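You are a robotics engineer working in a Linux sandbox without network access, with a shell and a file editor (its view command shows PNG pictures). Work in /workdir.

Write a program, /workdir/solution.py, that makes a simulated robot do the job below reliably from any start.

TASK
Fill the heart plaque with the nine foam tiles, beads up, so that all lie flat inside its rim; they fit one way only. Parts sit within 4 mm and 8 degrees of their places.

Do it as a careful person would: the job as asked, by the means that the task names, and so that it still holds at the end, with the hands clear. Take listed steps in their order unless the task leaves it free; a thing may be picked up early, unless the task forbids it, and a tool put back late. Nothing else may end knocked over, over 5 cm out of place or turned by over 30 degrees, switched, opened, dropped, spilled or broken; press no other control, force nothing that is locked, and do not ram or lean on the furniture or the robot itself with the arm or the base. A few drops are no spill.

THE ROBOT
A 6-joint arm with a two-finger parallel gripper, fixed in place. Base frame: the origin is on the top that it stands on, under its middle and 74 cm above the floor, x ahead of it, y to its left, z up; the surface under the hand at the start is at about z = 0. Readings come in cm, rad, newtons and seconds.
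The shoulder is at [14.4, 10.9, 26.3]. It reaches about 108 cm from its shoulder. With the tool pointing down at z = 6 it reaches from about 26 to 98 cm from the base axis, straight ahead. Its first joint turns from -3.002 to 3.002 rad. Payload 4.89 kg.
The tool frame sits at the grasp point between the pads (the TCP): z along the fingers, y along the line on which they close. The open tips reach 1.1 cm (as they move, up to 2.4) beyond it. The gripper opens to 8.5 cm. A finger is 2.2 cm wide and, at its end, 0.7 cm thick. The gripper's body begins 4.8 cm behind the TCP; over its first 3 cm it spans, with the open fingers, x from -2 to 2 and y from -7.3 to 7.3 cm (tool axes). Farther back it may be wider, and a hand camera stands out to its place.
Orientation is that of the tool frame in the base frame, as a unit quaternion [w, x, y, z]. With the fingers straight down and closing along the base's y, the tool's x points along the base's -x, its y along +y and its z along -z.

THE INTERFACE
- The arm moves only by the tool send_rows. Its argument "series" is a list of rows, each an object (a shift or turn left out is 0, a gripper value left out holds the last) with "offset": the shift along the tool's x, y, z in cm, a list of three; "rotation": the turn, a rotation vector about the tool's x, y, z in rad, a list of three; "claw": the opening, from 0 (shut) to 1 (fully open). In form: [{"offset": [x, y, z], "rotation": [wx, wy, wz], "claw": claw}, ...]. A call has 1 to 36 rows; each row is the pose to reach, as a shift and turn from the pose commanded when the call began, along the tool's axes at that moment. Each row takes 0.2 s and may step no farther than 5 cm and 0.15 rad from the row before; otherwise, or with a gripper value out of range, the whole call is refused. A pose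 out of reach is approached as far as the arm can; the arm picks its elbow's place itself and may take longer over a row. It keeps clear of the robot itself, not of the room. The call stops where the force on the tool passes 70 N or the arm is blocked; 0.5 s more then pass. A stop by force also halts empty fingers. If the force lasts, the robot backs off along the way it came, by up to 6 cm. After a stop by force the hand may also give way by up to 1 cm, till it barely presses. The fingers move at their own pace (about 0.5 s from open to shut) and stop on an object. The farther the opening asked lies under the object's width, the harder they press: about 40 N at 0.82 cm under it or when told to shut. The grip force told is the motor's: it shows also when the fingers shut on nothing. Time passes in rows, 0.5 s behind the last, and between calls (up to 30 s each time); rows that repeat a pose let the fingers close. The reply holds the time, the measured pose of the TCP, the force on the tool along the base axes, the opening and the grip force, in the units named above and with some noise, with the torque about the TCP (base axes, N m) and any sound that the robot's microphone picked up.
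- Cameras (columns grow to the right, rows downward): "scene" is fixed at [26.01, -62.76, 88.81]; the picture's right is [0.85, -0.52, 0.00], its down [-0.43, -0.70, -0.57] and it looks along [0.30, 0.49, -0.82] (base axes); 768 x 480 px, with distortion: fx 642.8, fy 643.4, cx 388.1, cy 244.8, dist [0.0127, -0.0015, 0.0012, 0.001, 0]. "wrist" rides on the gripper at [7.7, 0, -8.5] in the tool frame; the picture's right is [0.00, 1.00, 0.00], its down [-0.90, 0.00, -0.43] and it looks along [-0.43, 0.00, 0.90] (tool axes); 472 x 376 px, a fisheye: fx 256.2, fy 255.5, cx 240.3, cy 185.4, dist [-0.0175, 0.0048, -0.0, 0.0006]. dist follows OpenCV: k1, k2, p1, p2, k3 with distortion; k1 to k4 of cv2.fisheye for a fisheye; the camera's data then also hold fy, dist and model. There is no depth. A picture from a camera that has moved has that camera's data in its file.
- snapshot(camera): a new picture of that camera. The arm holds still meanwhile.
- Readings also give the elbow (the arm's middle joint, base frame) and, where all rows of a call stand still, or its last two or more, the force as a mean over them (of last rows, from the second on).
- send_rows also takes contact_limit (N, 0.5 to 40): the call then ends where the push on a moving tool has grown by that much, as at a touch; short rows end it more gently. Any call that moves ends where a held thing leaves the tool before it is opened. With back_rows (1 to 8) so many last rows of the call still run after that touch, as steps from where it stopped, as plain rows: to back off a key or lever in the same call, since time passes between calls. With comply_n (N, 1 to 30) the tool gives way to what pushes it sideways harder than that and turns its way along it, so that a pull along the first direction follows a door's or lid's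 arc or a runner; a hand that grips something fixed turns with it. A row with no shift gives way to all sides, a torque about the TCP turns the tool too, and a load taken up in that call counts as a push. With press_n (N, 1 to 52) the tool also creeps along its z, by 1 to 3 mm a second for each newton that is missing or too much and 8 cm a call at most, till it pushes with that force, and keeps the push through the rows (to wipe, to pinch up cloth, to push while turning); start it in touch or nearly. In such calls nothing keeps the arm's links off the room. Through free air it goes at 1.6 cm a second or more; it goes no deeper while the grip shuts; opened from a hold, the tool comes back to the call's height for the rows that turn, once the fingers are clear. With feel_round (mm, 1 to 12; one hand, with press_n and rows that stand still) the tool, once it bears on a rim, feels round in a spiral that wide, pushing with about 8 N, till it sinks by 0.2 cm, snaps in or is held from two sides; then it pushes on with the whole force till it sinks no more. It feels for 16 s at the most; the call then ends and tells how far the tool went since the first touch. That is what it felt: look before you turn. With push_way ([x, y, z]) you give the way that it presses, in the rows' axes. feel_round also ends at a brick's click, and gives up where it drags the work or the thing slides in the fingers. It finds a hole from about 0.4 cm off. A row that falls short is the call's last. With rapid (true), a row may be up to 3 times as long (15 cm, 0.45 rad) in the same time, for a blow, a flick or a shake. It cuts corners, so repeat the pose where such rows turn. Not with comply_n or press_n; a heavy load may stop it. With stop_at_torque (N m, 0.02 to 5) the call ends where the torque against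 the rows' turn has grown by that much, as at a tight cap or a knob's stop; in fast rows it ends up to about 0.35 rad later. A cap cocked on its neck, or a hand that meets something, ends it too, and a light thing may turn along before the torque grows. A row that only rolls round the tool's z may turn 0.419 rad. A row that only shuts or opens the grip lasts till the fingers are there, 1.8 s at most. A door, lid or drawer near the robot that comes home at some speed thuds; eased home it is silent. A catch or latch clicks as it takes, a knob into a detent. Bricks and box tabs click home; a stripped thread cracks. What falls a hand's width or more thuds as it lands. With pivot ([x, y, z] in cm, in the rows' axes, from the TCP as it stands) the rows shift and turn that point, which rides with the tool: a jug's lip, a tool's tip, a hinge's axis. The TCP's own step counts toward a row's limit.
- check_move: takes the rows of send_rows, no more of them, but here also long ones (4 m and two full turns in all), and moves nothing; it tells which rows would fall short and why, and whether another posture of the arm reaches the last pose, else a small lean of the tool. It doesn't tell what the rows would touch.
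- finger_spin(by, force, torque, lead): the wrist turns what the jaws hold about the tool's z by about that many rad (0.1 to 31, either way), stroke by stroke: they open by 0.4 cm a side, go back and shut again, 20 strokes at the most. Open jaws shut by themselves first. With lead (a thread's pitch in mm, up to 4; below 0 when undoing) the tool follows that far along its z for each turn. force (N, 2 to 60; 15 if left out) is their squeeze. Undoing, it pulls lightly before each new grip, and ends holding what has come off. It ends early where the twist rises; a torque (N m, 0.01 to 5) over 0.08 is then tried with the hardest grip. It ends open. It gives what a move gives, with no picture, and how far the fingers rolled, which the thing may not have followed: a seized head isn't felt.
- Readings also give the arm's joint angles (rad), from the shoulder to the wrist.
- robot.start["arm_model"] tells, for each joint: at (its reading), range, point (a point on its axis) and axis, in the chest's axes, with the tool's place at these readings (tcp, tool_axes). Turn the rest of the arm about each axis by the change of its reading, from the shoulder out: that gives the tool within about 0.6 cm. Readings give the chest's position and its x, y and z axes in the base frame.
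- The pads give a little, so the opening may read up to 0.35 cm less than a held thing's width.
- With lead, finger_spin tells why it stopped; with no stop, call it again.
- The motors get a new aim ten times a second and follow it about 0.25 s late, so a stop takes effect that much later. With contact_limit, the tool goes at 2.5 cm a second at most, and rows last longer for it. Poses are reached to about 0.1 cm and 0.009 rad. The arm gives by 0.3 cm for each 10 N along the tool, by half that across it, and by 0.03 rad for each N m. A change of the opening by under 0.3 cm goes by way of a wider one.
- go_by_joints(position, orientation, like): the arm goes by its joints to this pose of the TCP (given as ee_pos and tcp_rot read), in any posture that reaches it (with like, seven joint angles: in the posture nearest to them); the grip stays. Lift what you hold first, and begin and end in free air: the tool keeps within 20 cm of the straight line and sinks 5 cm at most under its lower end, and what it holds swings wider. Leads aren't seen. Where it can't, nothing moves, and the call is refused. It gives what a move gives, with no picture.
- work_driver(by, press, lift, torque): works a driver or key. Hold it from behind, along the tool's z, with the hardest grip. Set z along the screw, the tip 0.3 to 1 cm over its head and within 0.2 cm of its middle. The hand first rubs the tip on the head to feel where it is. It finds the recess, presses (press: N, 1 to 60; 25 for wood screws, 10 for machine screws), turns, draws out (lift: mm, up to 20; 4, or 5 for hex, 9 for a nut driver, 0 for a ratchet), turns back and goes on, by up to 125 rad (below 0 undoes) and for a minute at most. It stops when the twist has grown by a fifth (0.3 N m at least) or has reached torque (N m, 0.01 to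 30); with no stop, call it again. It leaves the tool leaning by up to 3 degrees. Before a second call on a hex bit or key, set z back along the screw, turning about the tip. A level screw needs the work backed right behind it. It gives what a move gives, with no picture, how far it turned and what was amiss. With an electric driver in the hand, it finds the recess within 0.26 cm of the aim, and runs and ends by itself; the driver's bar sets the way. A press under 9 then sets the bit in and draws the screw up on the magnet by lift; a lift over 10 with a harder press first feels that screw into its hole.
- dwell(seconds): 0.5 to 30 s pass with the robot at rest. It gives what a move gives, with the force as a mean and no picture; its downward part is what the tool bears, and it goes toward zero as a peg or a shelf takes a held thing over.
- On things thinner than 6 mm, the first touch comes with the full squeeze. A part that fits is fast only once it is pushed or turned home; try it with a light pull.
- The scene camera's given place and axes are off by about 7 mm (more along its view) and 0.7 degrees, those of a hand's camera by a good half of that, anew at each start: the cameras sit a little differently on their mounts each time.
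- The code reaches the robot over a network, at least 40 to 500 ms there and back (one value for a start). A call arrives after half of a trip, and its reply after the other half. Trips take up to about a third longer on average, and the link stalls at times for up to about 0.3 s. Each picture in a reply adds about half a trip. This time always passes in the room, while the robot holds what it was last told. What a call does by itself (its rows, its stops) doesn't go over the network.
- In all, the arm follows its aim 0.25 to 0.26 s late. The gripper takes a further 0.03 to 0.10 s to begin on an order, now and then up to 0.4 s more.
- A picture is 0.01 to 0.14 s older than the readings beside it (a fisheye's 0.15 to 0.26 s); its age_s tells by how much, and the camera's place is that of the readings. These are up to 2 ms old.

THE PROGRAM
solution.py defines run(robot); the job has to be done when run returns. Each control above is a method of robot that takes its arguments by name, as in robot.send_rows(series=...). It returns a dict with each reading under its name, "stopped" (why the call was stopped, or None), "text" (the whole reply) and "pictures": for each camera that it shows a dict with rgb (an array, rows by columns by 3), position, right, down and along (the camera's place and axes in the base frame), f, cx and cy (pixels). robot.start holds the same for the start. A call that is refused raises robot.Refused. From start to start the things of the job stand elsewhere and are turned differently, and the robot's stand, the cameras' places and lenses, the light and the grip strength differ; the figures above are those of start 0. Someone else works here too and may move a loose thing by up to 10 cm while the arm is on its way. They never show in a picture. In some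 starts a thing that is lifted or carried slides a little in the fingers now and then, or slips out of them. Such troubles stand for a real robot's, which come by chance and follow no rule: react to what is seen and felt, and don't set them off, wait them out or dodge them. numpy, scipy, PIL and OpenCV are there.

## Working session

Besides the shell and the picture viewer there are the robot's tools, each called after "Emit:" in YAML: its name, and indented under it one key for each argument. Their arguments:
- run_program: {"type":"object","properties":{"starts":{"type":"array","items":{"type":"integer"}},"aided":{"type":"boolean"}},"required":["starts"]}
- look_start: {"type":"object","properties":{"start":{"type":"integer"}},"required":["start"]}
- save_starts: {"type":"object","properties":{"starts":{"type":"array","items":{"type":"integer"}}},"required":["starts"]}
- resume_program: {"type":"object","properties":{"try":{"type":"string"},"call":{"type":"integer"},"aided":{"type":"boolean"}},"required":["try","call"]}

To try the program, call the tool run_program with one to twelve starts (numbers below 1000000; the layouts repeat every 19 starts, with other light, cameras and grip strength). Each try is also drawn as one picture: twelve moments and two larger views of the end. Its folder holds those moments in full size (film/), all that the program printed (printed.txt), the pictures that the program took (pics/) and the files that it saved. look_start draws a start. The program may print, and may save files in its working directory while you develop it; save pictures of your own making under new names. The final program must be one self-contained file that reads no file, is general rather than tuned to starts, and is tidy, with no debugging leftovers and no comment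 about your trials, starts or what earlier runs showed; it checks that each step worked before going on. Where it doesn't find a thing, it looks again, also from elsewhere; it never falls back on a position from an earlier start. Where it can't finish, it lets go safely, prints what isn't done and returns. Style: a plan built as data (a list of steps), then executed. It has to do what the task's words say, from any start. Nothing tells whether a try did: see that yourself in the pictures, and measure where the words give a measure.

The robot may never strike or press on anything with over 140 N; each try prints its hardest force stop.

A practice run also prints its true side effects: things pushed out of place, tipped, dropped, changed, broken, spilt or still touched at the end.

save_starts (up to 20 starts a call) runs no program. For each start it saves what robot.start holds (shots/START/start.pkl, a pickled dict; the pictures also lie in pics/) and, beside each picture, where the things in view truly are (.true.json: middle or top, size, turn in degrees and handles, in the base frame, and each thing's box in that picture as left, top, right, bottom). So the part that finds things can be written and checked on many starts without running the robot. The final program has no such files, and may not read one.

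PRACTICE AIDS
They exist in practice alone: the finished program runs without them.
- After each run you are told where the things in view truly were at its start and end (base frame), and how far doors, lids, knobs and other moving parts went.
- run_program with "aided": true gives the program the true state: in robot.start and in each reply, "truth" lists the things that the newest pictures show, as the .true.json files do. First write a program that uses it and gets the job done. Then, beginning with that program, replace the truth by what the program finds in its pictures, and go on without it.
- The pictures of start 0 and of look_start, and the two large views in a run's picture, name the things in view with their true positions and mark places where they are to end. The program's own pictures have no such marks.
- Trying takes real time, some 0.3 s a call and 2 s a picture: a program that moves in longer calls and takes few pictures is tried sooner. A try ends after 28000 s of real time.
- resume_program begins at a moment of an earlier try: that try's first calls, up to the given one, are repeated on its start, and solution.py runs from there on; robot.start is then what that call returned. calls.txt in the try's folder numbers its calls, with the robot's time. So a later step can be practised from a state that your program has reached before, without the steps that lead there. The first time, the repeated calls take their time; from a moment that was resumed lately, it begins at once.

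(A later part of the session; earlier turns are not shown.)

View /workdir/tmp/a.png

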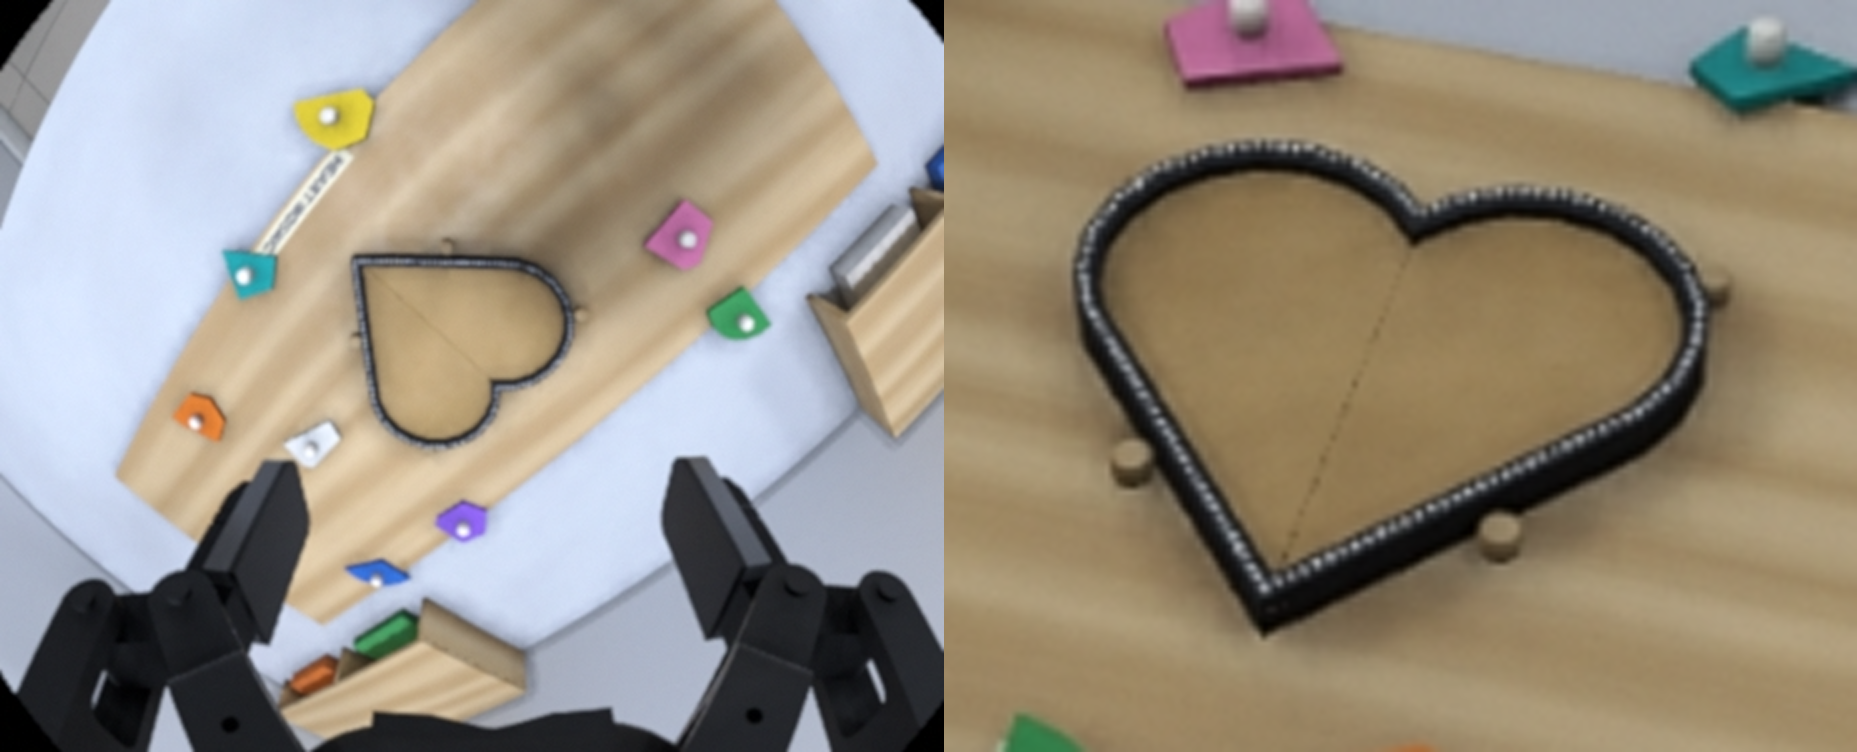

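```bash
cd /workdir; python3 -c "
import json
print({tuple(tuple(x['size']) for x in json.load(open(f'shots/{i}/pics/000_scene.true.json'))['things'] if x['name']=='foam tile') for i in range(20)})
"
cat > solution.py <<'EOF'
import pickle, time
import numpy as np
from scipy.spatial.transform import Rotation as Rot

def pose_of(r):
    w,x,y,z=r['tcp_rot']
    return np.array(r['ee_pos'],float), Rot.from_quat([x,y,z,w]).as_matrix()
DOWN=np.diag([-1.,1,-1])
def down(yaw): return Rot.from_rotvec([0,0,yaw]).as_matrix()@DOWN

def run(robot):
    st={'r':robot.start}
    log=[]
    def move(p,R,claw=None):
        p0,R0=pose_of(st['r'])
        d=R0.T@(np.array(p)-p0); w=Rot.from_matrix(R0.T@R).as_rotvec()
        n=int(max(np.linalg.norm(d)/4.5,np.linalg.norm(w)/0.14))+1
        rows=[{'offset':list(d*k/n),'rotation':list(w*k/n)} for k in range(1,n+1)]
        if claw is not None: rows[0]['claw']=claw
        t=time.time()
        r=robot.send_rows(series=rows); st['r']=r
        p1,R1=pose_of(r)
        print('move',np.round(p,2),'err',np.round(p1-p,3),np.round(Rot.from_matrix(R1@R.T).as_rotvec(),4),r['stopped'],list(r['pictures']),r['clock'],round(time.time()-t,1),r['joint angles'])
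        return r
    def snap(tag):
        r=robot.snapshot(camera='wrist')
        if not log: print(r['text'], r.keys())
        log.append((tag,dict(r)))
        if 'ee_pos' in r: st['r']=r
    T=robot.start['truth']
    print(T)
    if isinstance(T,dict): T=T['things']
    tiles=[t for t in T if t['name']=='foam tile']
    pl=[t for t in T if t['name']=='heart mosaic board'][0]
    c=pl['centre']
    az=np.arctan2(c[1],c[0]-6)-0.25
    r=move([c[0],c[1],22],down(az)); print(r['text'])
    for y in (-2.4,-1.2,0,1.2,2.4):
        move([c[0],c[1],16],down(az+y)); snap(('plaque',y))
    for y in (2.4,0.8,-0.8,-2.4):
        move([c[0],c[1],7],down(az+y)); snap(('plaque',y))
    s=1
    for i,t in enumerate(tiles):
        c=t['centre']; az=np.arctan2(c[1],c[0]-6)-0.25
        move(np.r_[st['r']['ee_pos'][:2],12],pose_of(st['r'])[1])
        move([c[0],c[1],12],down(az-2.3*s))
        for y in (-2.3,-0.77,0.77,2.3):
            R=down(az+y*s)
            move(np.array([c[0],c[1],5.5])-R[:,0]*2.5,R); snap((tuple(t['size']),y))
        s=-s
    move(np.r_[st['r']['ee_pos'][:2],20],pose_of(st['r'])[1])
    pickle.dump((robot.start,log),open('log.pkl','wb'))
EOF
```

```text
{((4.5, 5.9, 2.0), (5.1, 6.1, 2.0), (4.4, 5.9, 2.0), (4.7, 7.4, 2.0), (5.6, 5.6, 2.0), (4.9, 5.1, 2.0), (5.8, 5.7, 2.0), (5.1, 5.4, 2.0), (5.1, 5.8, 2.0))}
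```

Emit:
run_program:
  starts: [9]
  aided: true

```text
start 9: the program ran to its end; ended at 145 s after 110 calls; force stops 0; side effects: none; picture: runs/003_start9/film.png
truly, at the start (base frame, cm): foam tile middle [67.9, 16.0, 1.8], turned 165.0 degrees; foam tile middle [18.2, 35.5, 1.8], turned -75.0 degrees; foam tile middle [77.4, 42.7, 1.8], turned -18.0 degrees; foam tile middle [26.6, 19.0, 1.8], turned -69.0 degrees; foam tile middle [44.4, 9.7, 1.0], turned -31.0 degrees; foam tile middle [40.5, 53.3, 1.0], turned -98.0 degrees; foam tile middle [30.6, 33.1, 1.8], turned -11.0 degrees; foam tile middle [68.3, 32.1, 1.8], turned 102.0 degrees; foam tile middle [81.1, 27.8, 1.8], turned 172.0 degrees; heart plaque middle [45.5, 30.3, 1.6], turned 0.0 degrees; heart mosaic board middle [45.5, 30.5, 0.8], turned 0.0 degrees; white paper pad middle [11.0, 58.5, 1.5], turned -1.0 degrees
truly, at the end (base frame, cm): foam tile middle [67.9, 16.0, 1.8], turned 165.0 degrees; foam tile middle [18.2, 35.5, 1.8], turned -75.0 degrees; foam tile middle [77.4, 42.7, 1.8], turned -18.0 degrees; foam tile middle [26.6, 19.0, 1.8], turned -69.0 degrees; foam tile middle [44.4, 9.7, 1.0], turned -31.0 degrees; foam tile middle [30.6, 33.1, 1.8], turned -11.0 degrees; foam tile middle [68.3, 32.1, 1.8], turned 102.0 degrees; foam tile middle [81.1, 27.8, 1.8], turned 172.0 degrees; green paper pad middle [80.0, 58.5, 0.8], turned 0.0 degrees; heart plaque middle [45.5, 30.3, 1.6], turned 0.0 degrees; orange paper pad middle [97.0, 58.5, 1.3], turned 1.0 degrees; heart mosaic board middle [45.5, 30.5, 0.8], turned 0.0 degrees
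84 -0.003  -0.0034] None [] 109.6 0.8 [0.604, 0.157, 0.0, 2.384, 2.548, 1.566, 2.225]
move [30.48 30.6   5.5 ] err [-0.051 -0.263 -0.01 ] [-0.0069  0.0072 -0.0034] None [] 110.5 1.3 [0.543, 0.321, 0.0, 2.471, 2.782, 1.574, 2.164]
move [33.09 32.88  5.5 ] err [-0.06   0.031 -0.03 ] [0.0041 0.0018 0.0083] None [] 113.4 1.6 [0.56, 0.372, 0.0, 2.379, 2.751, 1.567, 0.641]
move [30.9  35.58  5.5 ] err [-0.007 -0.042  0.02 ] [-0.0045 -0.004  -0.0012] None [] 116.2 1.5 [0.649, 0.382, 0.0, 2.354, 2.735, 1.576, -0.801]
move [28.13 33.5   5.5 ] err [0.068 0.052 0.02 ] [ 0.0057 -0.0045 -0.0042] None [] 119.0 1.8 [0.646, 0.339, 0.0, 2.447, 2.793, 1.569, -2.334]
move [28.2  33.55 12.  ] err [-0.02  0.06  0.03] [ 0.     0.    -0.002] None [] 120.1 0.6 [0.646, 0.131, 0.0, 2.407, 2.545, 1.569, -2.328]
move [68.3 32.1 12. ] err [0.19 0.29 0.02] [-0.0039  0.0075  0.0021] None [] 122.6 1.4 [0.286, 0.696, 0.0, 1.491, 2.178, 1.573, -2.243]
move [66.26 33.54  5.5 ] err [ 0.041  0.056 -0.24 ] [ 0.0013 -0.0025  0.0046] None [] 123.7 1.4 [0.312, 0.77, 0.0, 1.574, 2.347, 1.571, -2.217]
move [69.66 34.2   5.5 ] err [-0.13  -0.128  0.06 ] [-0.0054  0.0016 -0.0041] None [] 126.5 1.4 [0.307, 0.82, 0.0, 1.457, 2.276, 1.574, -0.686]
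move [70.44 30.81  5.5 ] err [ 0.061 -0.126 -0.1  ] [ 0.0052 -0.0035 -0.0044] None [] 129.3 1.3 [0.253, 0.81, 0.0, 1.489, 2.304, 1.566, 0.801]
move [67.09 29.91  5.5 ] err [-0.044 -0.04  -0.02 ] [ 0.001  -0.0017  0.0059] None [] 132.2 1.2 [0.257, 0.749, 0.0, 1.611, 2.361, 1.571, 2.323]
move [67.05 29.87 12.  ] err [-0.1  -0.08  0.19] [-0.      0.      0.0034] None [] 133.2 0.5 [0.257, 0.642, 0.0, 1.588, 2.232, 1.571, 2.32]
move [81.1 27.8 12. ] err [ 0.14  0.14 -0.09] [-0.0046  0.0089 -0.0018] None [] 134.6 0.7 [0.188, 0.913, 0.0, 1.08, 1.984, 1.573, 2.386]
move [79.64 25.77  5.5 ] err [0.022 0.168 0.08 ] [ 0.0046 -0.0089 -0.0018] None [] 135.5 0.5 [0.166, 0.935, 0.0, 1.227, 2.169, 1.567, 2.361]
move [83.07 26.26  5.5 ] err [-0.027 -0.206 -0.09 ] [-0.0038  0.0013  0.0036] None [] 138.3 1.2 [0.162, 1.012, 0.0, 1.068, 2.08, 1.574, 0.822]
move [82.7  29.72  5.5 ] err [ 0.027  0.052 -0.14 ] [ 0.0036  0.0017 -0.0009] None [] 141.2 1.3 [0.206, 1.037, 0.0, 1.023, 2.058, 1.567, -0.667]
move [79.25 29.48  5.5 ] err [-0.089 -0.01   0.11 ] [-0.0007 -0.0019  0.0024] None [] 144.0 1.3 [0.213, 0.953, 0.0, 1.187, 2.142, 1.573, -2.194]
move [79.16 29.47 20.  ] err [-0.07  0.08 -0.04] [ 0.     -0.     -0.0037] None [] 145.4 0.7 [0.215, 0.794, 0.0, 1.086, 1.881, 1.573, -2.189]
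```

```bash
cd /workdir; ls runs/003_start9 runs/003_start9/pics | head -30; head -c 7000 runs/003_start9/printed.txt | tail -c 5000; python3 -c "
import cv2,numpy as np,pickle
s,log=pickle.load(open('runs/003_start9/log.pkl','rb'))
ims=[r['pictures']['wrist']['rgb'][...,::-1] for t,r in log]
print(len(ims))
sel=[ims[i] for i in (2,5,6,7,9,13,17,21,25,29,33,41)]
cv2.imwrite('tmp/a.png',np.vstack([np.hstack(sel[j:j+4]) for j in (0,4,8)]))
"
```

```text
runs/003_start9:
calls.txt
film
film.png
log.pkl
pics
printed.txt
solution.py

runs/003_start9/pics:
000_scene.json
000_scene.png
000_wrist.json
000_wrist.png
004_wrist.json
004_wrist.png
006_wrist.json
006_wrist.png
008_wrist.json
008_wrist.png
011_wrist.json
011_wrist.png
013_wrist.json
013_wrist.png
016_wrist.json
016_wrist.png
018_wrist.json
018_wrist.png
021_wrist.json
021_wrist.png
f: [2.967, -2.967]
chest position: [0.01, 0.02, 26.28]
chest axes: [[1.0, -0.0001, 0.0], [0.0001, 1.0, 0.0], [0.0, 0.0, 1.0]]
move [45.5 30.5 16. ] err [ 0.04  0.06 -0.06] [ 0.0028 -0.0006  0.0014] None [] 5.5 1.5 [0.384, 0.241, 0.0, 2.107, 2.351, 1.567, 2.375]
taken dict_keys(['stopped', 'text', 'taken', 'truth', 'pictures'])
move [45.5 30.5 16. ] err [-0.02  0.03 -0.01] [ 0.0003 -0.0045  0.0021] None [] 8.0 1.0 [0.387, 0.237, 0.0, 2.11, 2.351, 1.573, 1.178]
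move [45.5 30.5 16. ] err [0.01 0.02 0.01] [ 0.0016  0.0024 -0.0049] None [] 10.5 1.0 [0.386, 0.239, 0.0, 2.105, 2.342, 1.569, -0.017]
move [45.5 30.5 16. ] err [-0.04 -0.1   0.06] [-0.0001  0.0028  0.0029] None [] 12.9 1.4 [0.384, 0.236, 0.0, 2.105, 2.339, 1.571, -1.225]
move [45.5 30.5 16. ] err [ 0.03 -0.02 -0.06] [ 0.0016 -0.0023  0.0005] None [] 15.4 1.0 [0.384, 0.239, 0.0, 2.108, 2.349, 1.571, -2.424]
move [45.5 30.5  7. ] err [ 0.01  0.04 -0.07] [ 0.      0.     -0.0015] None [] 16.6 0.5 [0.387, 0.438, 0.0, 2.164, 2.602, 1.571, -2.419]
move [45.5 30.5  7. ] err [-0.02 -0.02  0.16] [-0.0038 -0.0051 -0.0049] None [] 19.6 1.3 [0.387, 0.431, 0.0, 2.168, 2.602, 1.574, -0.815]
move [45.5 30.5  7. ] err [ 0.02 -0.01 -0.13] [0.0004 0.002  0.004 ] None [] 22.7 1.3 [0.384, 0.438, 0.0, 2.166, 2.602, 1.569, 0.771]
move [45.5 30.5  7. ] err [0.   0.09 0.03] [ 0.0017  0.0011 -0.0014] None [] 25.7 1.3 [0.386, 0.435, 0.0, 2.166, 2.601, 1.567, 2.379]
move [45.5  30.59 12.  ] err [-0.11 -0.06  0.05] [ 0.0028 -0.0006  0.0044] None [] 26.7 0.5 [0.386, 0.318, 0.0, 2.143, 2.463, 1.567, 2.375]
move [67.9 16.  12. ] err [ 0.02 -0.01  0.13] [-0.0035  0.0028  0.0023] None [] 29.2 1.1 [0.044, 0.572, 0.0, 1.712, 2.281, 1.574, 2.339]
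move [66.24 14.13  5.5 ] err [ 0.14   0.049 -0.02 ] [ 0.0008 -0.0018 -0.0067] None [] 30.9 1.4 [0.012, 0.653, 0.0, 1.806, 2.461, 1.571, 2.318]
move [69.7  14.26  5.5 ] err [-0.07  -0.065 -0.05 ] [0.0007 0.0019 0.0064] None [] 33.8 1.4 [0.012, 0.703, 0.0, 1.7, 2.403, 1.571, 0.773]
move [69.69 17.75  5.5 ] err [ 0.     0.014 -0.09 ] [-0.0052  0.0022 -0.0041] None [] 36.6 1.5 [0.07, 0.721, 0.0, 1.669, 2.388, 1.576, -0.7]
move [66.23 17.86  5.5 ] err [-0.029  0.071 -0.07 ] [ 0.002  -0.0053  0.0071] None [] 39.5 1.4 [0.073, 0.665, 0.0, 1.784, 2.454, 1.569, -2.236]
move [66.2  17.93 12.  ] err [ 0.14 -0.06  0.08] [-0.0008 -0.0018 -0.0045] None [] 40.6 0.6 [0.073, 0.552, 0.0, 1.754, 2.311, 1.569, -2.234]
move [18.2 35.5 12. ] err [-0.1   0.11  0.19] [ 0.0001 -0.002  -0.004 ] None [] 43.7 1.7 [0.88, 0.068, 0.0, 2.471, 2.543, 1.573, -2.407]
move [15.73 35.13  5.5 ] err [0.083 0.049 0.08 ] [-0.0024  0.0058  0.004 ] None [] 44.7 1.2 [0.92, 0.284, 0.0, 2.541, 2.819, 1.567, -2.374]
move [17.73 37.96  5.5 ] err [-0.07   0.015 -0.04 ] [ 0.0054  0.0033 -0.002 ] None [] 47.5 1.1 [0.925, 0.332, 0.0, 2.459, 2.793, 1.566, -0.834]
move [20.64 36.05  5.5 ] err [ 0.04  -0.025 -0.01 ] [ 0.0024 -0.0038  0.0026] None [] 50.4 1.3 [0.833, 0.321, 0.0, 2.482, 2.806, 1.571, 0.611]
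move [18.84 33.08  5.5 ] err [-0.074  0.046  0.08 ] [-0.006   0.0021 -0.0096] None [] 53.2 1.3 [0.819, 0.271, 0.0, 2.569, 2.833, 1.574, 2.136]
move [18.77 33.13 12.  ] err [ 0.01 -0.04 -0.03] [ 0.0016 -0.0012  0.0028] None [] 54.2 0.6 [0.817, 0.026, 0.0, 2.524, 2.546, 1.573, 2.133]
move [77.4 42.7 12. ] err [0.03 0.04 0.06] [0.     0.     0.0099] None [] 57.6 1.4 [0.377, 0.984, 0.0, 0.941, 1.925, 1.571, 2.381]
move [76.33 40.44  5.5 ] err [-0.145 -0.098 -0.1  ] [ 0.0028 -0.0006 -0.0089] None [] 58.5 1.1 [0.354, 1.004, 0.0, 1.089, 2.094, 1.569, 2.375]
move [79.62 41.54  5.5 ] err [0.004 0.237 0.05 ] [-0.0039  0.001   0.0027] None [] 61.4 1.3 [0.358, 1.098, 0.0, 0.89, 1.986, 1.573, 0.836]
move [78.62 44.88  5.5 ] err [0.086 0.06  0.05 ] [-0.0007 -0.0027  0.0016] None [] 64.2 1.3 [0.396, 1.119, 0.0, 0.848, 1.969, 1.574, -0.663]
move [75.27 44.01  5.5 ] err [-0.012 -0.082  0.   ] [ 0.0038 -0.0011 -0.0023] None [] 67.0 1.3 [0.4, 1.026, 0.0, 1.038, 2.068, 1.567, -2.187]
move [75.26 43.93 12.  ] err [-0.01  0.14 -0.09] [ 0.      0.     -0.0044] None [] 68.1 0.5 [0.401, 0.951, 0.0, 1.007, 1.962, 1.567, -2.182]
move [26.6 19.  12. ] err [ 0.05 -0.29  0.04] [0.0043 0.0013 0.0028] None [] 71.4 1.5 [0.23, -0.208, 0.0, 2.719, 2.512, 1.567, -2.567]
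move [24.25 19.85  5.5 ] err [ 0.621 -0.269  1.8  ] [-0.0082 -0.0006  0.0028] None [] 72.3 1.2 [0.295, 0.038, 0.0, 2.789, 2.826, 1.578, -2.503]
move [27.35 21.38  5.5 ] err [-0.043 -0.164 -0.07 ] [0.0016 0.0012 0.0004] None [] 75.2 1.3 [0.321, 0.202, 0.0, 2.724, 2.927, 1.569, -0.946]
move [29.01 18.32  5.5 ] err [ 0.014  0.159 -0.01 ] [ 0.0005  0.004  -0.006 ] None [] 78.2 1.4 [0.202, 0.192, 0.0, 2.737, 2.927, 1.569, 0.483]
move [26.02 16.57  5.5 ] err [1.61  0.862 0.05 ] [ 0.007  -0.0023  0.8106] None [] 80.0 1.3 [0.169, 0.162, 0.0, 2.791, 2.953, 1.566, 1.164]
move [27.63 17.43 12.  ] err [-0.01  0.   -0.09] [-0.0019 -0.0035  0.0017] None [] 81.3 0.6 [0.169, -0.206, 0.0, 2.724, 2.522, 1.566, 1.161]
move [44.4  9.7 12. ] err [-0.02  0.07 -0.07] [-0.0035  0.0028 -0.00345
```

View /workdir/tmp/a.png

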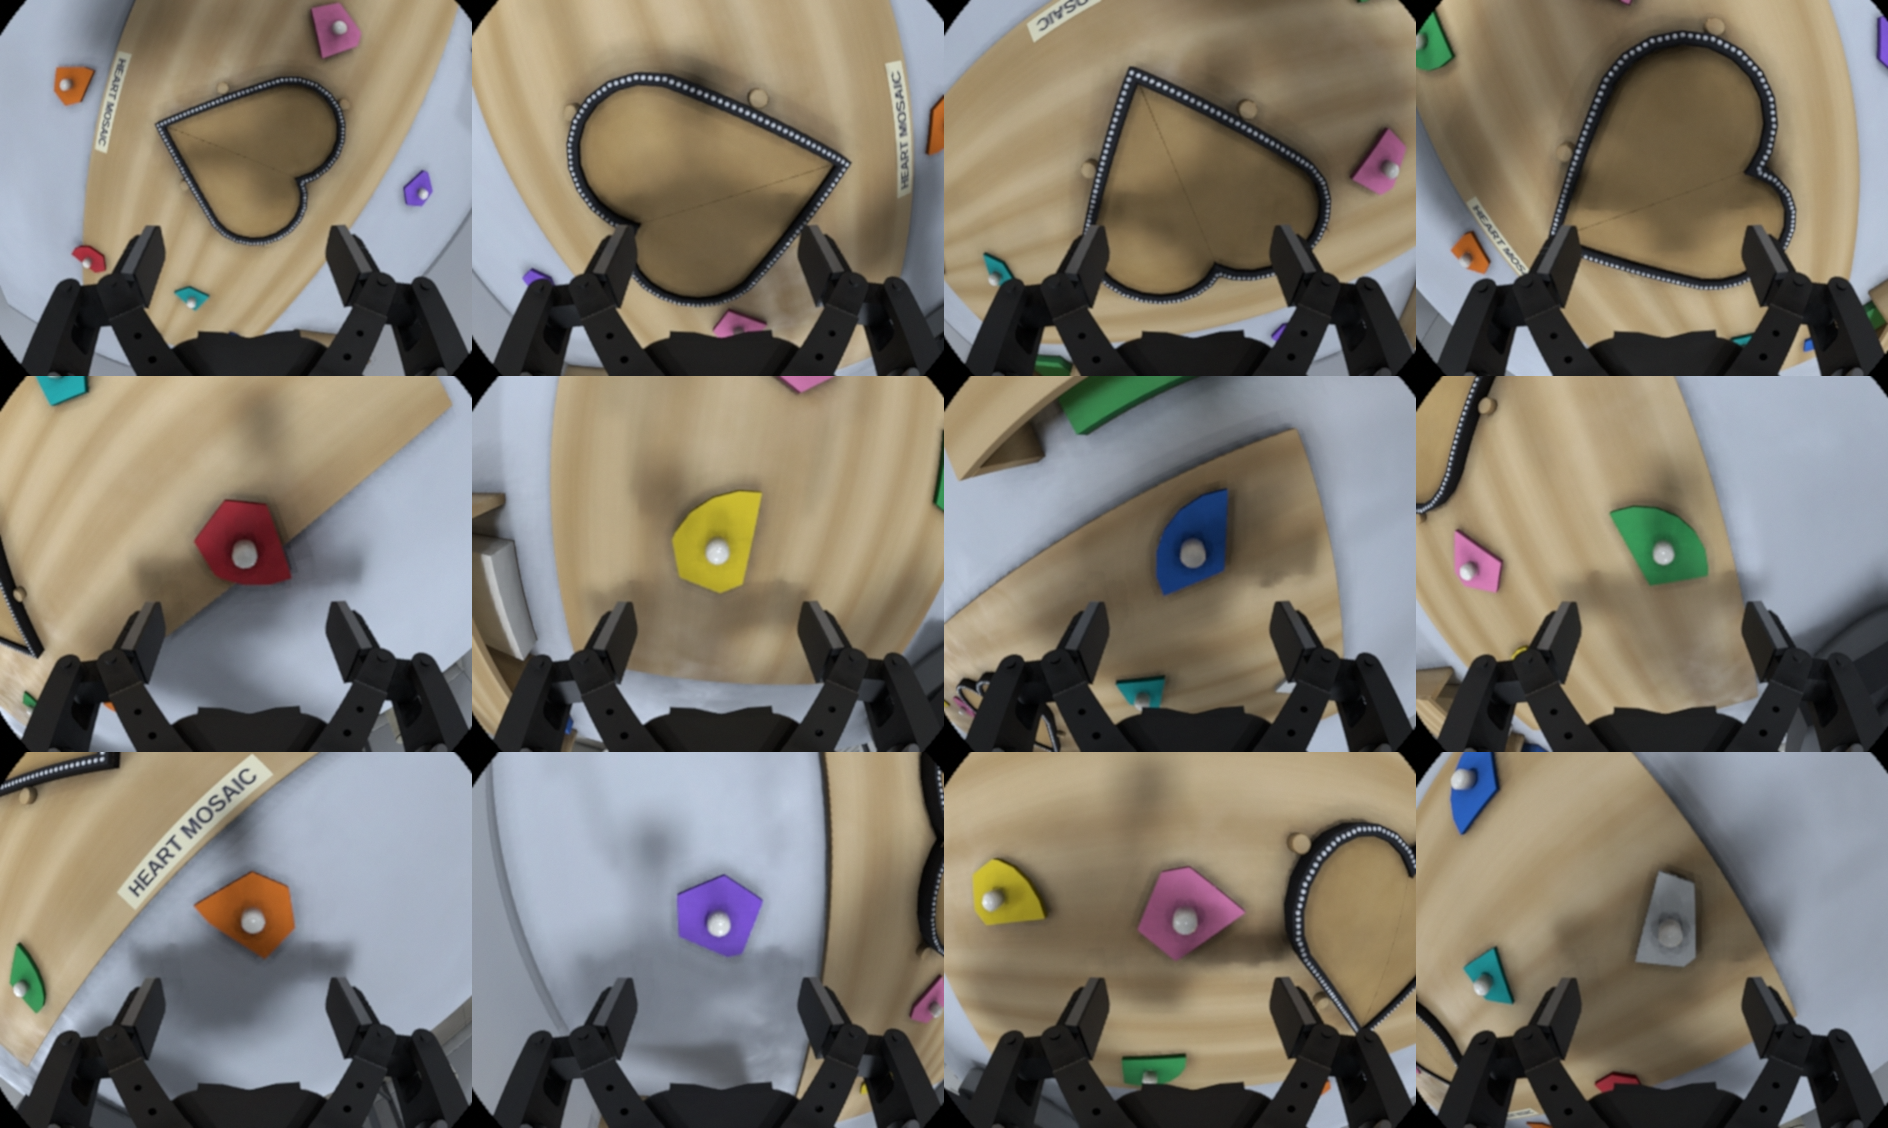

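```bash
cd /workdir; grep -n -A16 '^clock' runs/003_start9/printed.txt | head -20 | cut -c1-250; python3 -c "
import cv2,numpy as np,pickle
s,log=pickle.load(open('runs/003_start9/log.pkl','rb'))
ims=[r['pictures']['wrist']['rgb'][...,::-1] for t,r in log]
def crop(i,x,y,h=60): return cv2.resize(ims[i][y-h:y+h,x-h:x+h],(600,600),interpolation=cv2.INTER_CUBIC)
sel=[crop(9,243,170),crop(29,50,140,45),crop(29,410,130),crop(41,250,170),crop(41,50,40,40),crop(21,60,190,40)]
cv2.imwrite('tmp/a.png',np.vstack([np.hstack(sel[j:j+3]) for j in (0,3)]))
print({k:v for k,v in log[0][1]['pictures']['wrist'].items() if k!='rgb'})
for i in range(6):
    p=pickle.load(open(f'shots/{i}/start.pkl','rb'))['pictures']
    print({k:v for k,v in p['wrist'].items() if k in('f','fy','cx','cy','dist')},{k:v for k,v in p['scene'].items() if k in('f','fy','cx','cy','dist')})
"
```

```text
3:clock: 1.4
4-ee_pos: [45.48, 30.49, 22.07]
5-tcp_rot: [-0.002, -0.202, 0.979, -0.001]
6-contact_force: [0.6, -0.3, -0.2]
7-wrist_torque: [0.0, 0.0, 0.03]
8-width: 8.55
9-gripper_force: 0.1
10-joint angles: [0.386, 0.136, 0.0, 2.033, 2.164, 1.573, -0.021]
11-elbow: [10.86, 2.88, 68.25]
12-joints allow a turn about the tool's z of: [2.967, -2.967]
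13-chest position: [0.01, 0.02, 26.28]
14-chest axes: [[1.0, -0.0001, 0.0], [0.0001, 1.0, 0.0], [0.0, 0.0, 1.0]]
15-move [45.5 30.5 16. ] err [ 0.04  0.06 -0.06] [ 0.0028 -0.0006  0.0014] None [] 5.5 1.5 [0.384, 0.241, 0.0, 2.107, 2.351, 1.567, 2.375]
16-taken dict_keys(['stopped', 'text', 'taken', 'truth', 'pictures'])
17-move [45.5 30.5 16. ] err [-0.02  0.03 -0.01] [ 0.0003 -0.0045  0.0021] None [] 8.0 1.0 [0.387, 0.237, 0.0, 2.11, 2.351, 1.573, 1.178]
18-move [45.5 30.5 16. ] err [0.01 0.02 0.01] [ 0.0016  0.0024 -0.0049] None [] 10.5 1.0 [0.386, 0.239, 0.0, 2.105, 2.342, 1.569, -0.017]
19-move [45.5 30.5 16. ] err [-0.04 -0.1   0.06] [-0.0001  0.0028  0.0029] None [] 12.9 1.4 [0.384, 0.236, 0.0, 2.105, 2.339, 1.571, -1.225]
{'position': array([48.57, 37.54, 24.39]), 'right': array([ 0.9136, -0.4067, -0.    ]), 'down': array([-0.368 , -0.8266,  0.4258]), 'along': array([-0.1732, -0.389 , -0.9048]), 'f': 256.2, 'cx': 240.3, 'cy': 185.4, 'fy': 255.5, 'dist': array([-0.0175,  0.0048, -0.    ,  0.0006]), 'model': 'fisheye', 'age_s': 0.197}
{'f': 256.2, 'cx': 240.3, 'cy': 185.4, 'fy': 255.5, 'dist': array([-0.0175,  0.0048, -0.    ,  0.0006])} {'f': 642.8, 'cx': 388.1, 'cy': 244.8, 'fy': 643.4, 'dist': array([ 0.0127, -0.0015,  0.0012,  0.001 ,  0.    ])}
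{'f': 256.2, 'cx': 240.3, 'cy': 185.4, 'fy': 255.5, 'dist': array([-0.0175,  0.0048, -0.    ,  0.0006])} {'f': 647.7, 'cx': 388.1, 'cy': 244.8, 'fy': 648.3, 'dist': array([ 0.0127, -0.0015,  0.0012,  0.001 ,  0.    ])}
{'f': 256.2, 'cx': 240.3, 'cy': 185.4, 'fy': 255.5, 'dist': array([-0.0175,  0.0048, -0.    ,  0.0006])} {'f': 644.1, 'cx': 388.1, 'cy': 244.8, 'fy': 644.7, 'dist': array([ 0.0127, -0.0015,  0.0012,  0.001 ,  0.    ])}
{'f': 256.2, 'cx': 240.3, 'cy': 185.4, 'fy': 255.5, 'dist': array([-0.0175,  0.0048, -0.    ,  0.0006])} {'f': 568.8, 'cx': 388.1, 'cy': 244.8, 'fy': 569.3, 'dist': array([ 0.0127, -0.0015,  0.0012,  0.001 ,  0.    ])}
{'f': 256.2, 'cx': 240.3, 'cy': 185.4, 'fy': 255.5, 'dist': array([-0.0175,  0.0048, -0.    ,  0.0006])} {'f': 647.7, 'cx': 388.1, 'cy': 244.8, 'fy': 648.3, 'dist': array([ 0.0127, -0.0015,  0.0012,  0.001 ,  0.    ])}
{'f': 256.2, 'cx': 240.3, 'cy': 185.4, 'fy': 255.5, 'dist': array([-0.0175,  0.0048, -0.    ,  0.0006])} {'f': 647.7, 'cx': 388.1, 'cy': 244.8, 'fy': 648.3, 'dist': array([ 0.0127, -0.0015,  0.0012,  0.001 ,  0.    ])}
```

View /workdir/tmp/a.png

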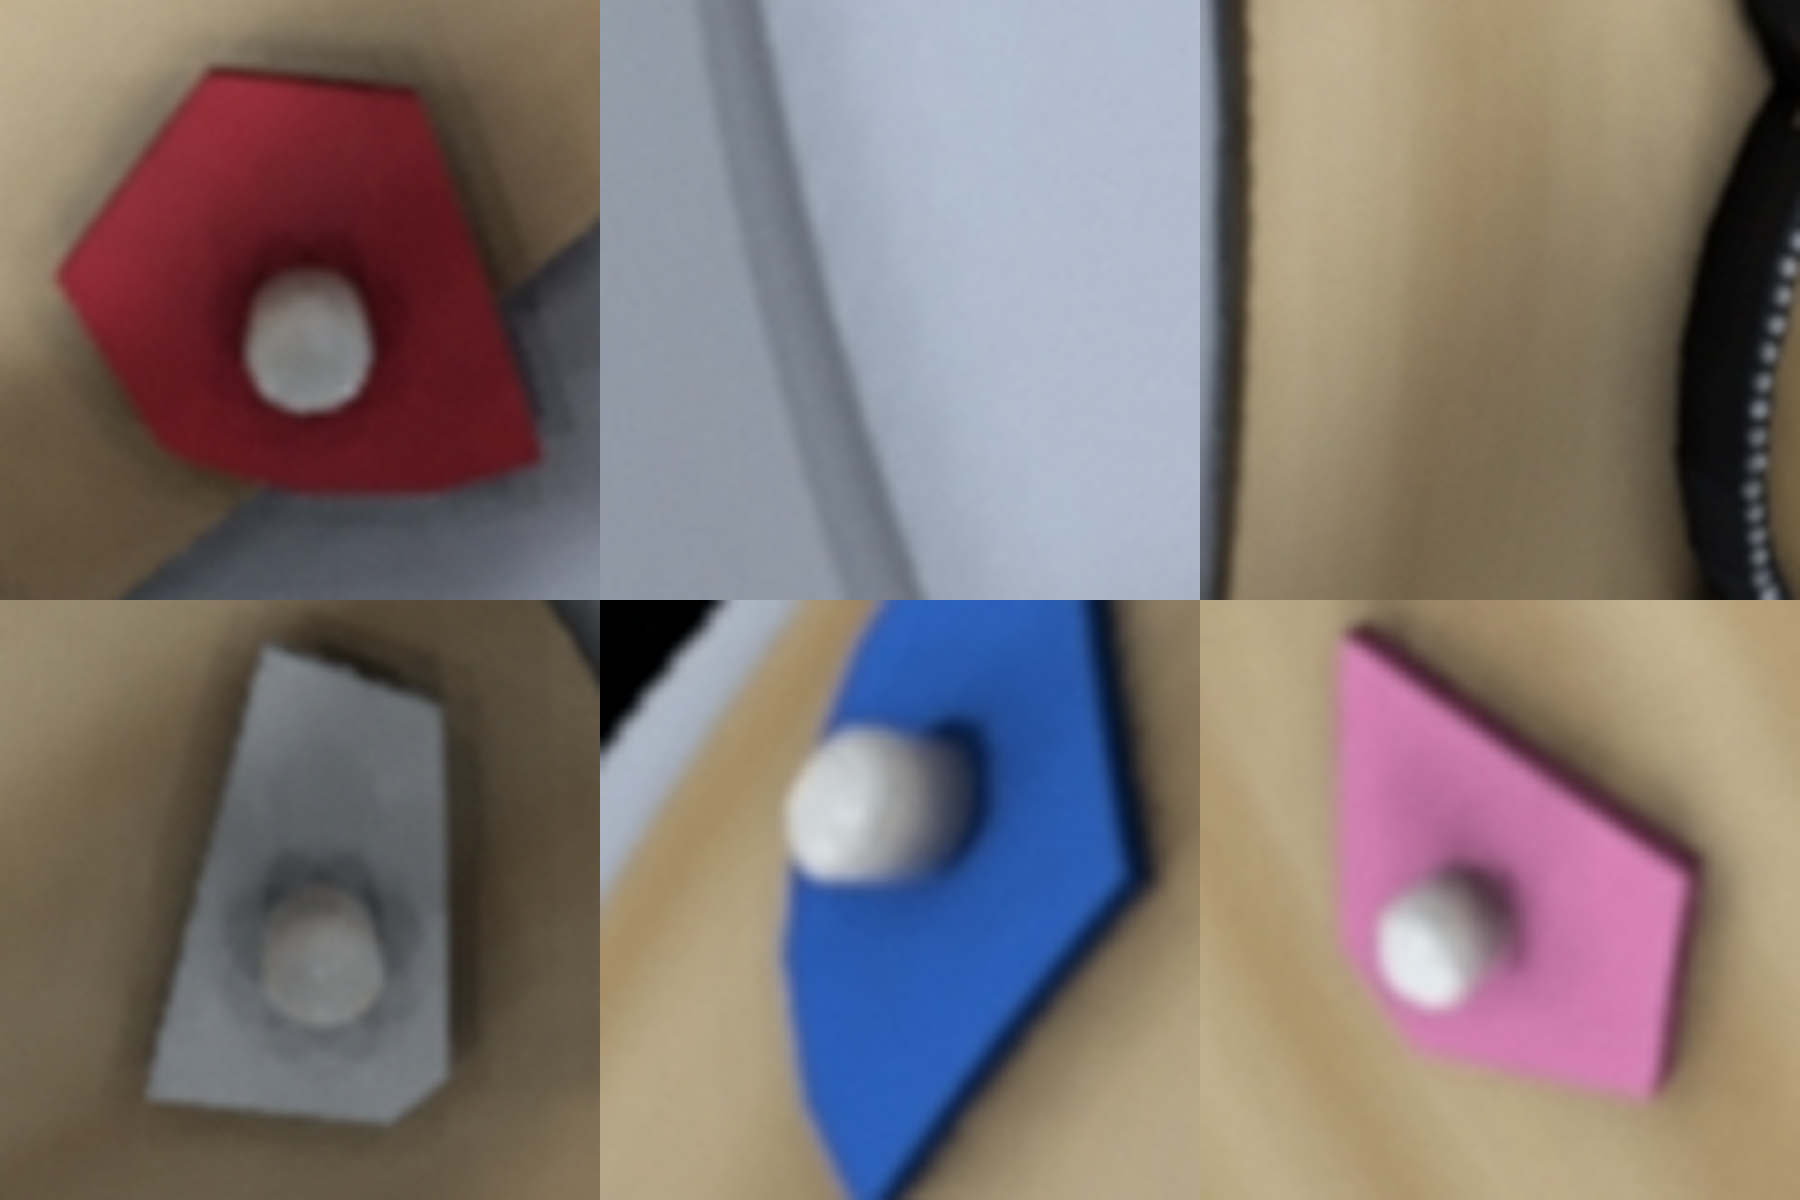

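```bash
cd /workdir; mkdir -p dev; cat > dev/vis.py <<'EOF'
import numpy as np, cv2, pickle
from scipy.spatial.transform import Rotation as Rot
from scipy.optimize import least_squares
from scipy.spatial import cKDTree
from scipy import ndimage as ndi
def rv(v): return Rot.from_rotvec(v).as_matrix()
class Cam:
    def __init__(s,p):
        s.p=p; s.rgb=p['rgb']
        R=np.c_[p['right'],p['down'],p['along']]; u,_,v=np.linalg.svd(R)
        s.R0=u@v; s.t0=np.array(p['position'],float); s.R=s.R0; s.t=s.t0
        s.f=np.array([p['f'],p['fy']]); s.c=np.array([p['cx'],p['cy']]); s.k=p['dist']
    def fix(s,h):
        s.R=s.R0@rv(h[3:6]); s.t=s.t0+s.R0@h[:3]; return s
    def proj(s,P):
        q=(P-s.t)@s.R; r=np.hypot(q[...,0],q[...,1])+1e-12; th=np.arctan2(r,q[...,2]); k=s.k; t2=th*th
        d=th*(1+t2*(k[0]+t2*(k[1]+t2*(k[2]+t2*k[3]))))
        return q[...,:2]*(d/r)[...,None]*s.f+s.c
    def ray(s,uv):
        m=(np.asarray(uv,float)-s.c)/s.f; d=np.hypot(m[...,0],m[...,1])+1e-12; th=d.copy(); k=s.k
        for _ in range(8):
            t2=th*th; th=d/(1+t2*(k[0]+t2*(k[1]+t2*(k[2]+t2*k[3]))))
        return np.concatenate([m*(np.sin(th)/d)[...,None],np.cos(th)[...,None]],-1)@s.R.T
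    def hit(s,uv,z):
        r=s.ray(uv); return s.t+r*((z-s.t[2])/r[...,2])[...,None]
    def ortho(s,c,z,half,res,yaw=0):
        g=np.arange(-half,half+1e-9,res); X,Y=np.meshgrid(g,-g)
        P=np.stack([c[0]+X*np.cos(yaw)-Y*np.sin(yaw),c[1]+X*np.sin(yaw)+Y*np.cos(yaw),X*0+z],-1)
        uv=s.proj(P).astype(np.float32)
        return cv2.remap(s.rgb,uv[...,0],uv[...,1],cv2.INTER_CUBIC)
def dots(rgb):
    g=rgb[...,2].astype(np.float32)
    a=cv2.GaussianBlur(g,(0,0),0.7); d=a-cv2.GaussianBlur(g,(0,0),1.6)
    lo=cv2.erode(g,np.ones((7,7)))
    m=(d==cv2.dilate(d,np.ones((3,3))))&(d>8)&(lo<0.45*a)
    m[:3]=m[-3:]=0; m[:,:3]=0; m[:,-3:]=0
    y,x=np.nonzero(m)
    gx=(d[y,x+1]-d[y,x-1])/2; gy=(d[y+1,x]-d[y-1,x])/2
    xx=d[y,x+1]+d[y,x-1]-2*d[y,x]; yy=d[y+1,x]+d[y-1,x]-2*d[y,x]; xy=(d[y+1,x+1]+d[y-1,x-1]-d[y+1,x-1]-d[y-1,x+1])/4
    det=xx*yy-xy*xy
    ok=det>0.08*(xx+yy)**2
    det=np.where(ok,det,1)
    return np.c_[x-(yy*gx-xy*gy)/det,y-(xx*gy-xy*gx)/det][ok]
EOF
cat > dev/ba.py <<'EOF'
from vis import *
s,log=pickle.load(open('../runs/003_start9/log.pkl','rb'))
cams=[Cam(r['pictures']['wrist']) for t,r in log[:9]]
D=[dots(c.rgb) for c in cams]
im=np.zeros((1100,1100,3),np.uint8)
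rng=np.random.default_rng(0)
for c,d in zip(cams,D):
    P=c.hit(d,2.3); print(len(d)); col=tuple(int(v) for v in rng.integers(80,255,3))
    for p in P: cv2.circle(im,(int(550+(p[0]-45.5)*50),int(550-(p[1]-30.3)*50)),2,col,-1)
cv2.imwrite('../tmp/a.png',np.hstack([im,cams[6].ortho([45.5,30.3],2.3,10.99,0.02)[...,::-1]]))
EOF
cd dev; python3 ba.py
```

```text
278
293
282
287
254
247
241
264
263
```

View /workdir/tmp/a.png

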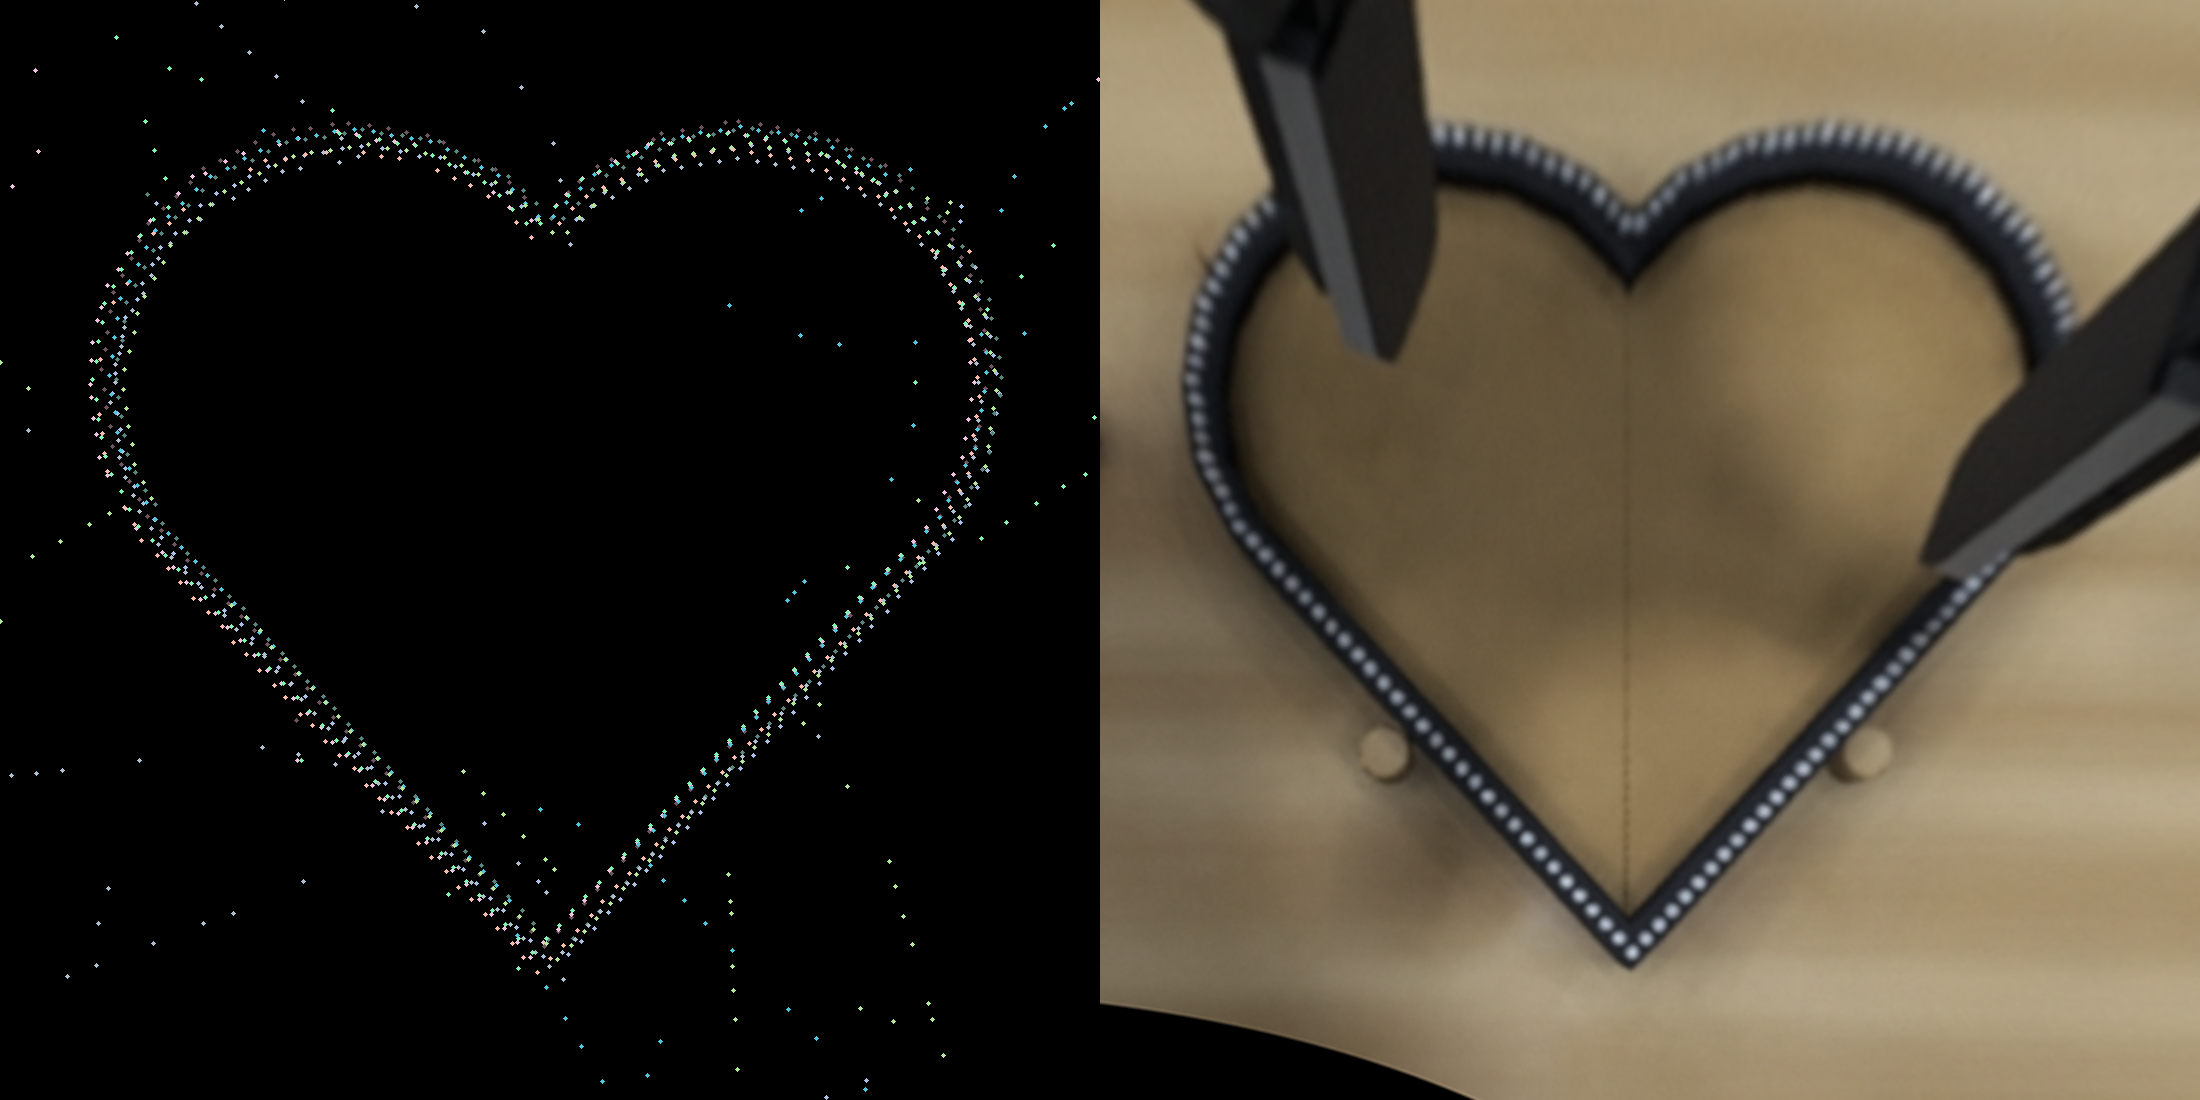

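```bash
cd /workdir/dev; cat > ba.py <<'EOF'
from vis import *
np.set_printoptions(precision=4,suppress=True,linewidth=150)
s,log=pickle.load(open('../runs/003_start9/log.pkl','rb'))
cams=[Cam(r['pictures']['wrist']) for t,r in log[:9]]
D=[dots(c.rgb) for c in cams]
def sd(P,a,b,r,c):
    x=np.abs(P[:,0]); y=P[:,1]
    L=np.hypot(a,b+c); ang=np.arctan2(b+c,a)-np.arcsin(r/L); t=np.array([np.cos(ang),np.sin(ang)])
    along=(x-a)*t[0]+(y-b)*t[1]
    line=(x)*t[1]-(y+c)*t[0]
    return np.where((along<0)&(line>-r),line,np.hypot(x-a,y-b)-r)
def pts(x):
    out=[]
    for c,d in zip(cams,D):
        P=c.fix(x[:6]).hit(d,x[9])
        out.append((P[:,:2]-x[6:8])@rv([0,0,x[8]])[:2,:2])
    return out
x=np.r_[np.zeros(6),45.5,30.5,0,2.25,3.8,3.0,4.9,8.5]
for thr in (0.6,0.3,0.12):
    m=np.abs(sd(np.vstack(pts(x)),*x[10:]))<thr
    f=lambda x:np.r_[sd(np.vstack(pts(x)),*x[10:])[m],(x[7]-30.5)*10,(x[9]-2.25)*10]
    x=least_squares(f,x,loss='soft_l1',f_scale=0.03).x
    print(x,m.sum(),np.median(np.abs(f(x))))
im=np.zeros((1300,1300,3),np.uint8)
rng=np.random.default_rng(0)
for P in pts(x):
    col=tuple(int(v) for v in rng.integers(80,255,3))
    for p in P: cv2.circle(im,(int(650+(p[0])*68),int(650-(p[1])*68)),2,col,-1)
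cv2.imwrite('../tmp/a.png',im)
np.save('x.npy',x)
EOF
python3 ba.py
```

```text
[-0.3673  0.1299 -0.3896  0.0068  0.0054 -0.0164 45.428  30.5     0.0192  2.25    3.9652  3.1582  5.0106  8.5563] 1175 0.01968430662745746
[-0.4223  0.1295 -0.4016  0.0066  0.0084 -0.0229 45.428  30.5     0.0265  2.25    3.9665  3.1589  5.0144  8.5588] 1157 0.019087426497044646
[-0.4525  0.1354 -0.3862  0.0069  0.0101 -0.0263 45.4266 30.5     0.0303  2.25    3.966   3.1575  5.0102  8.551 ] 1128 0.01833017549932059
```

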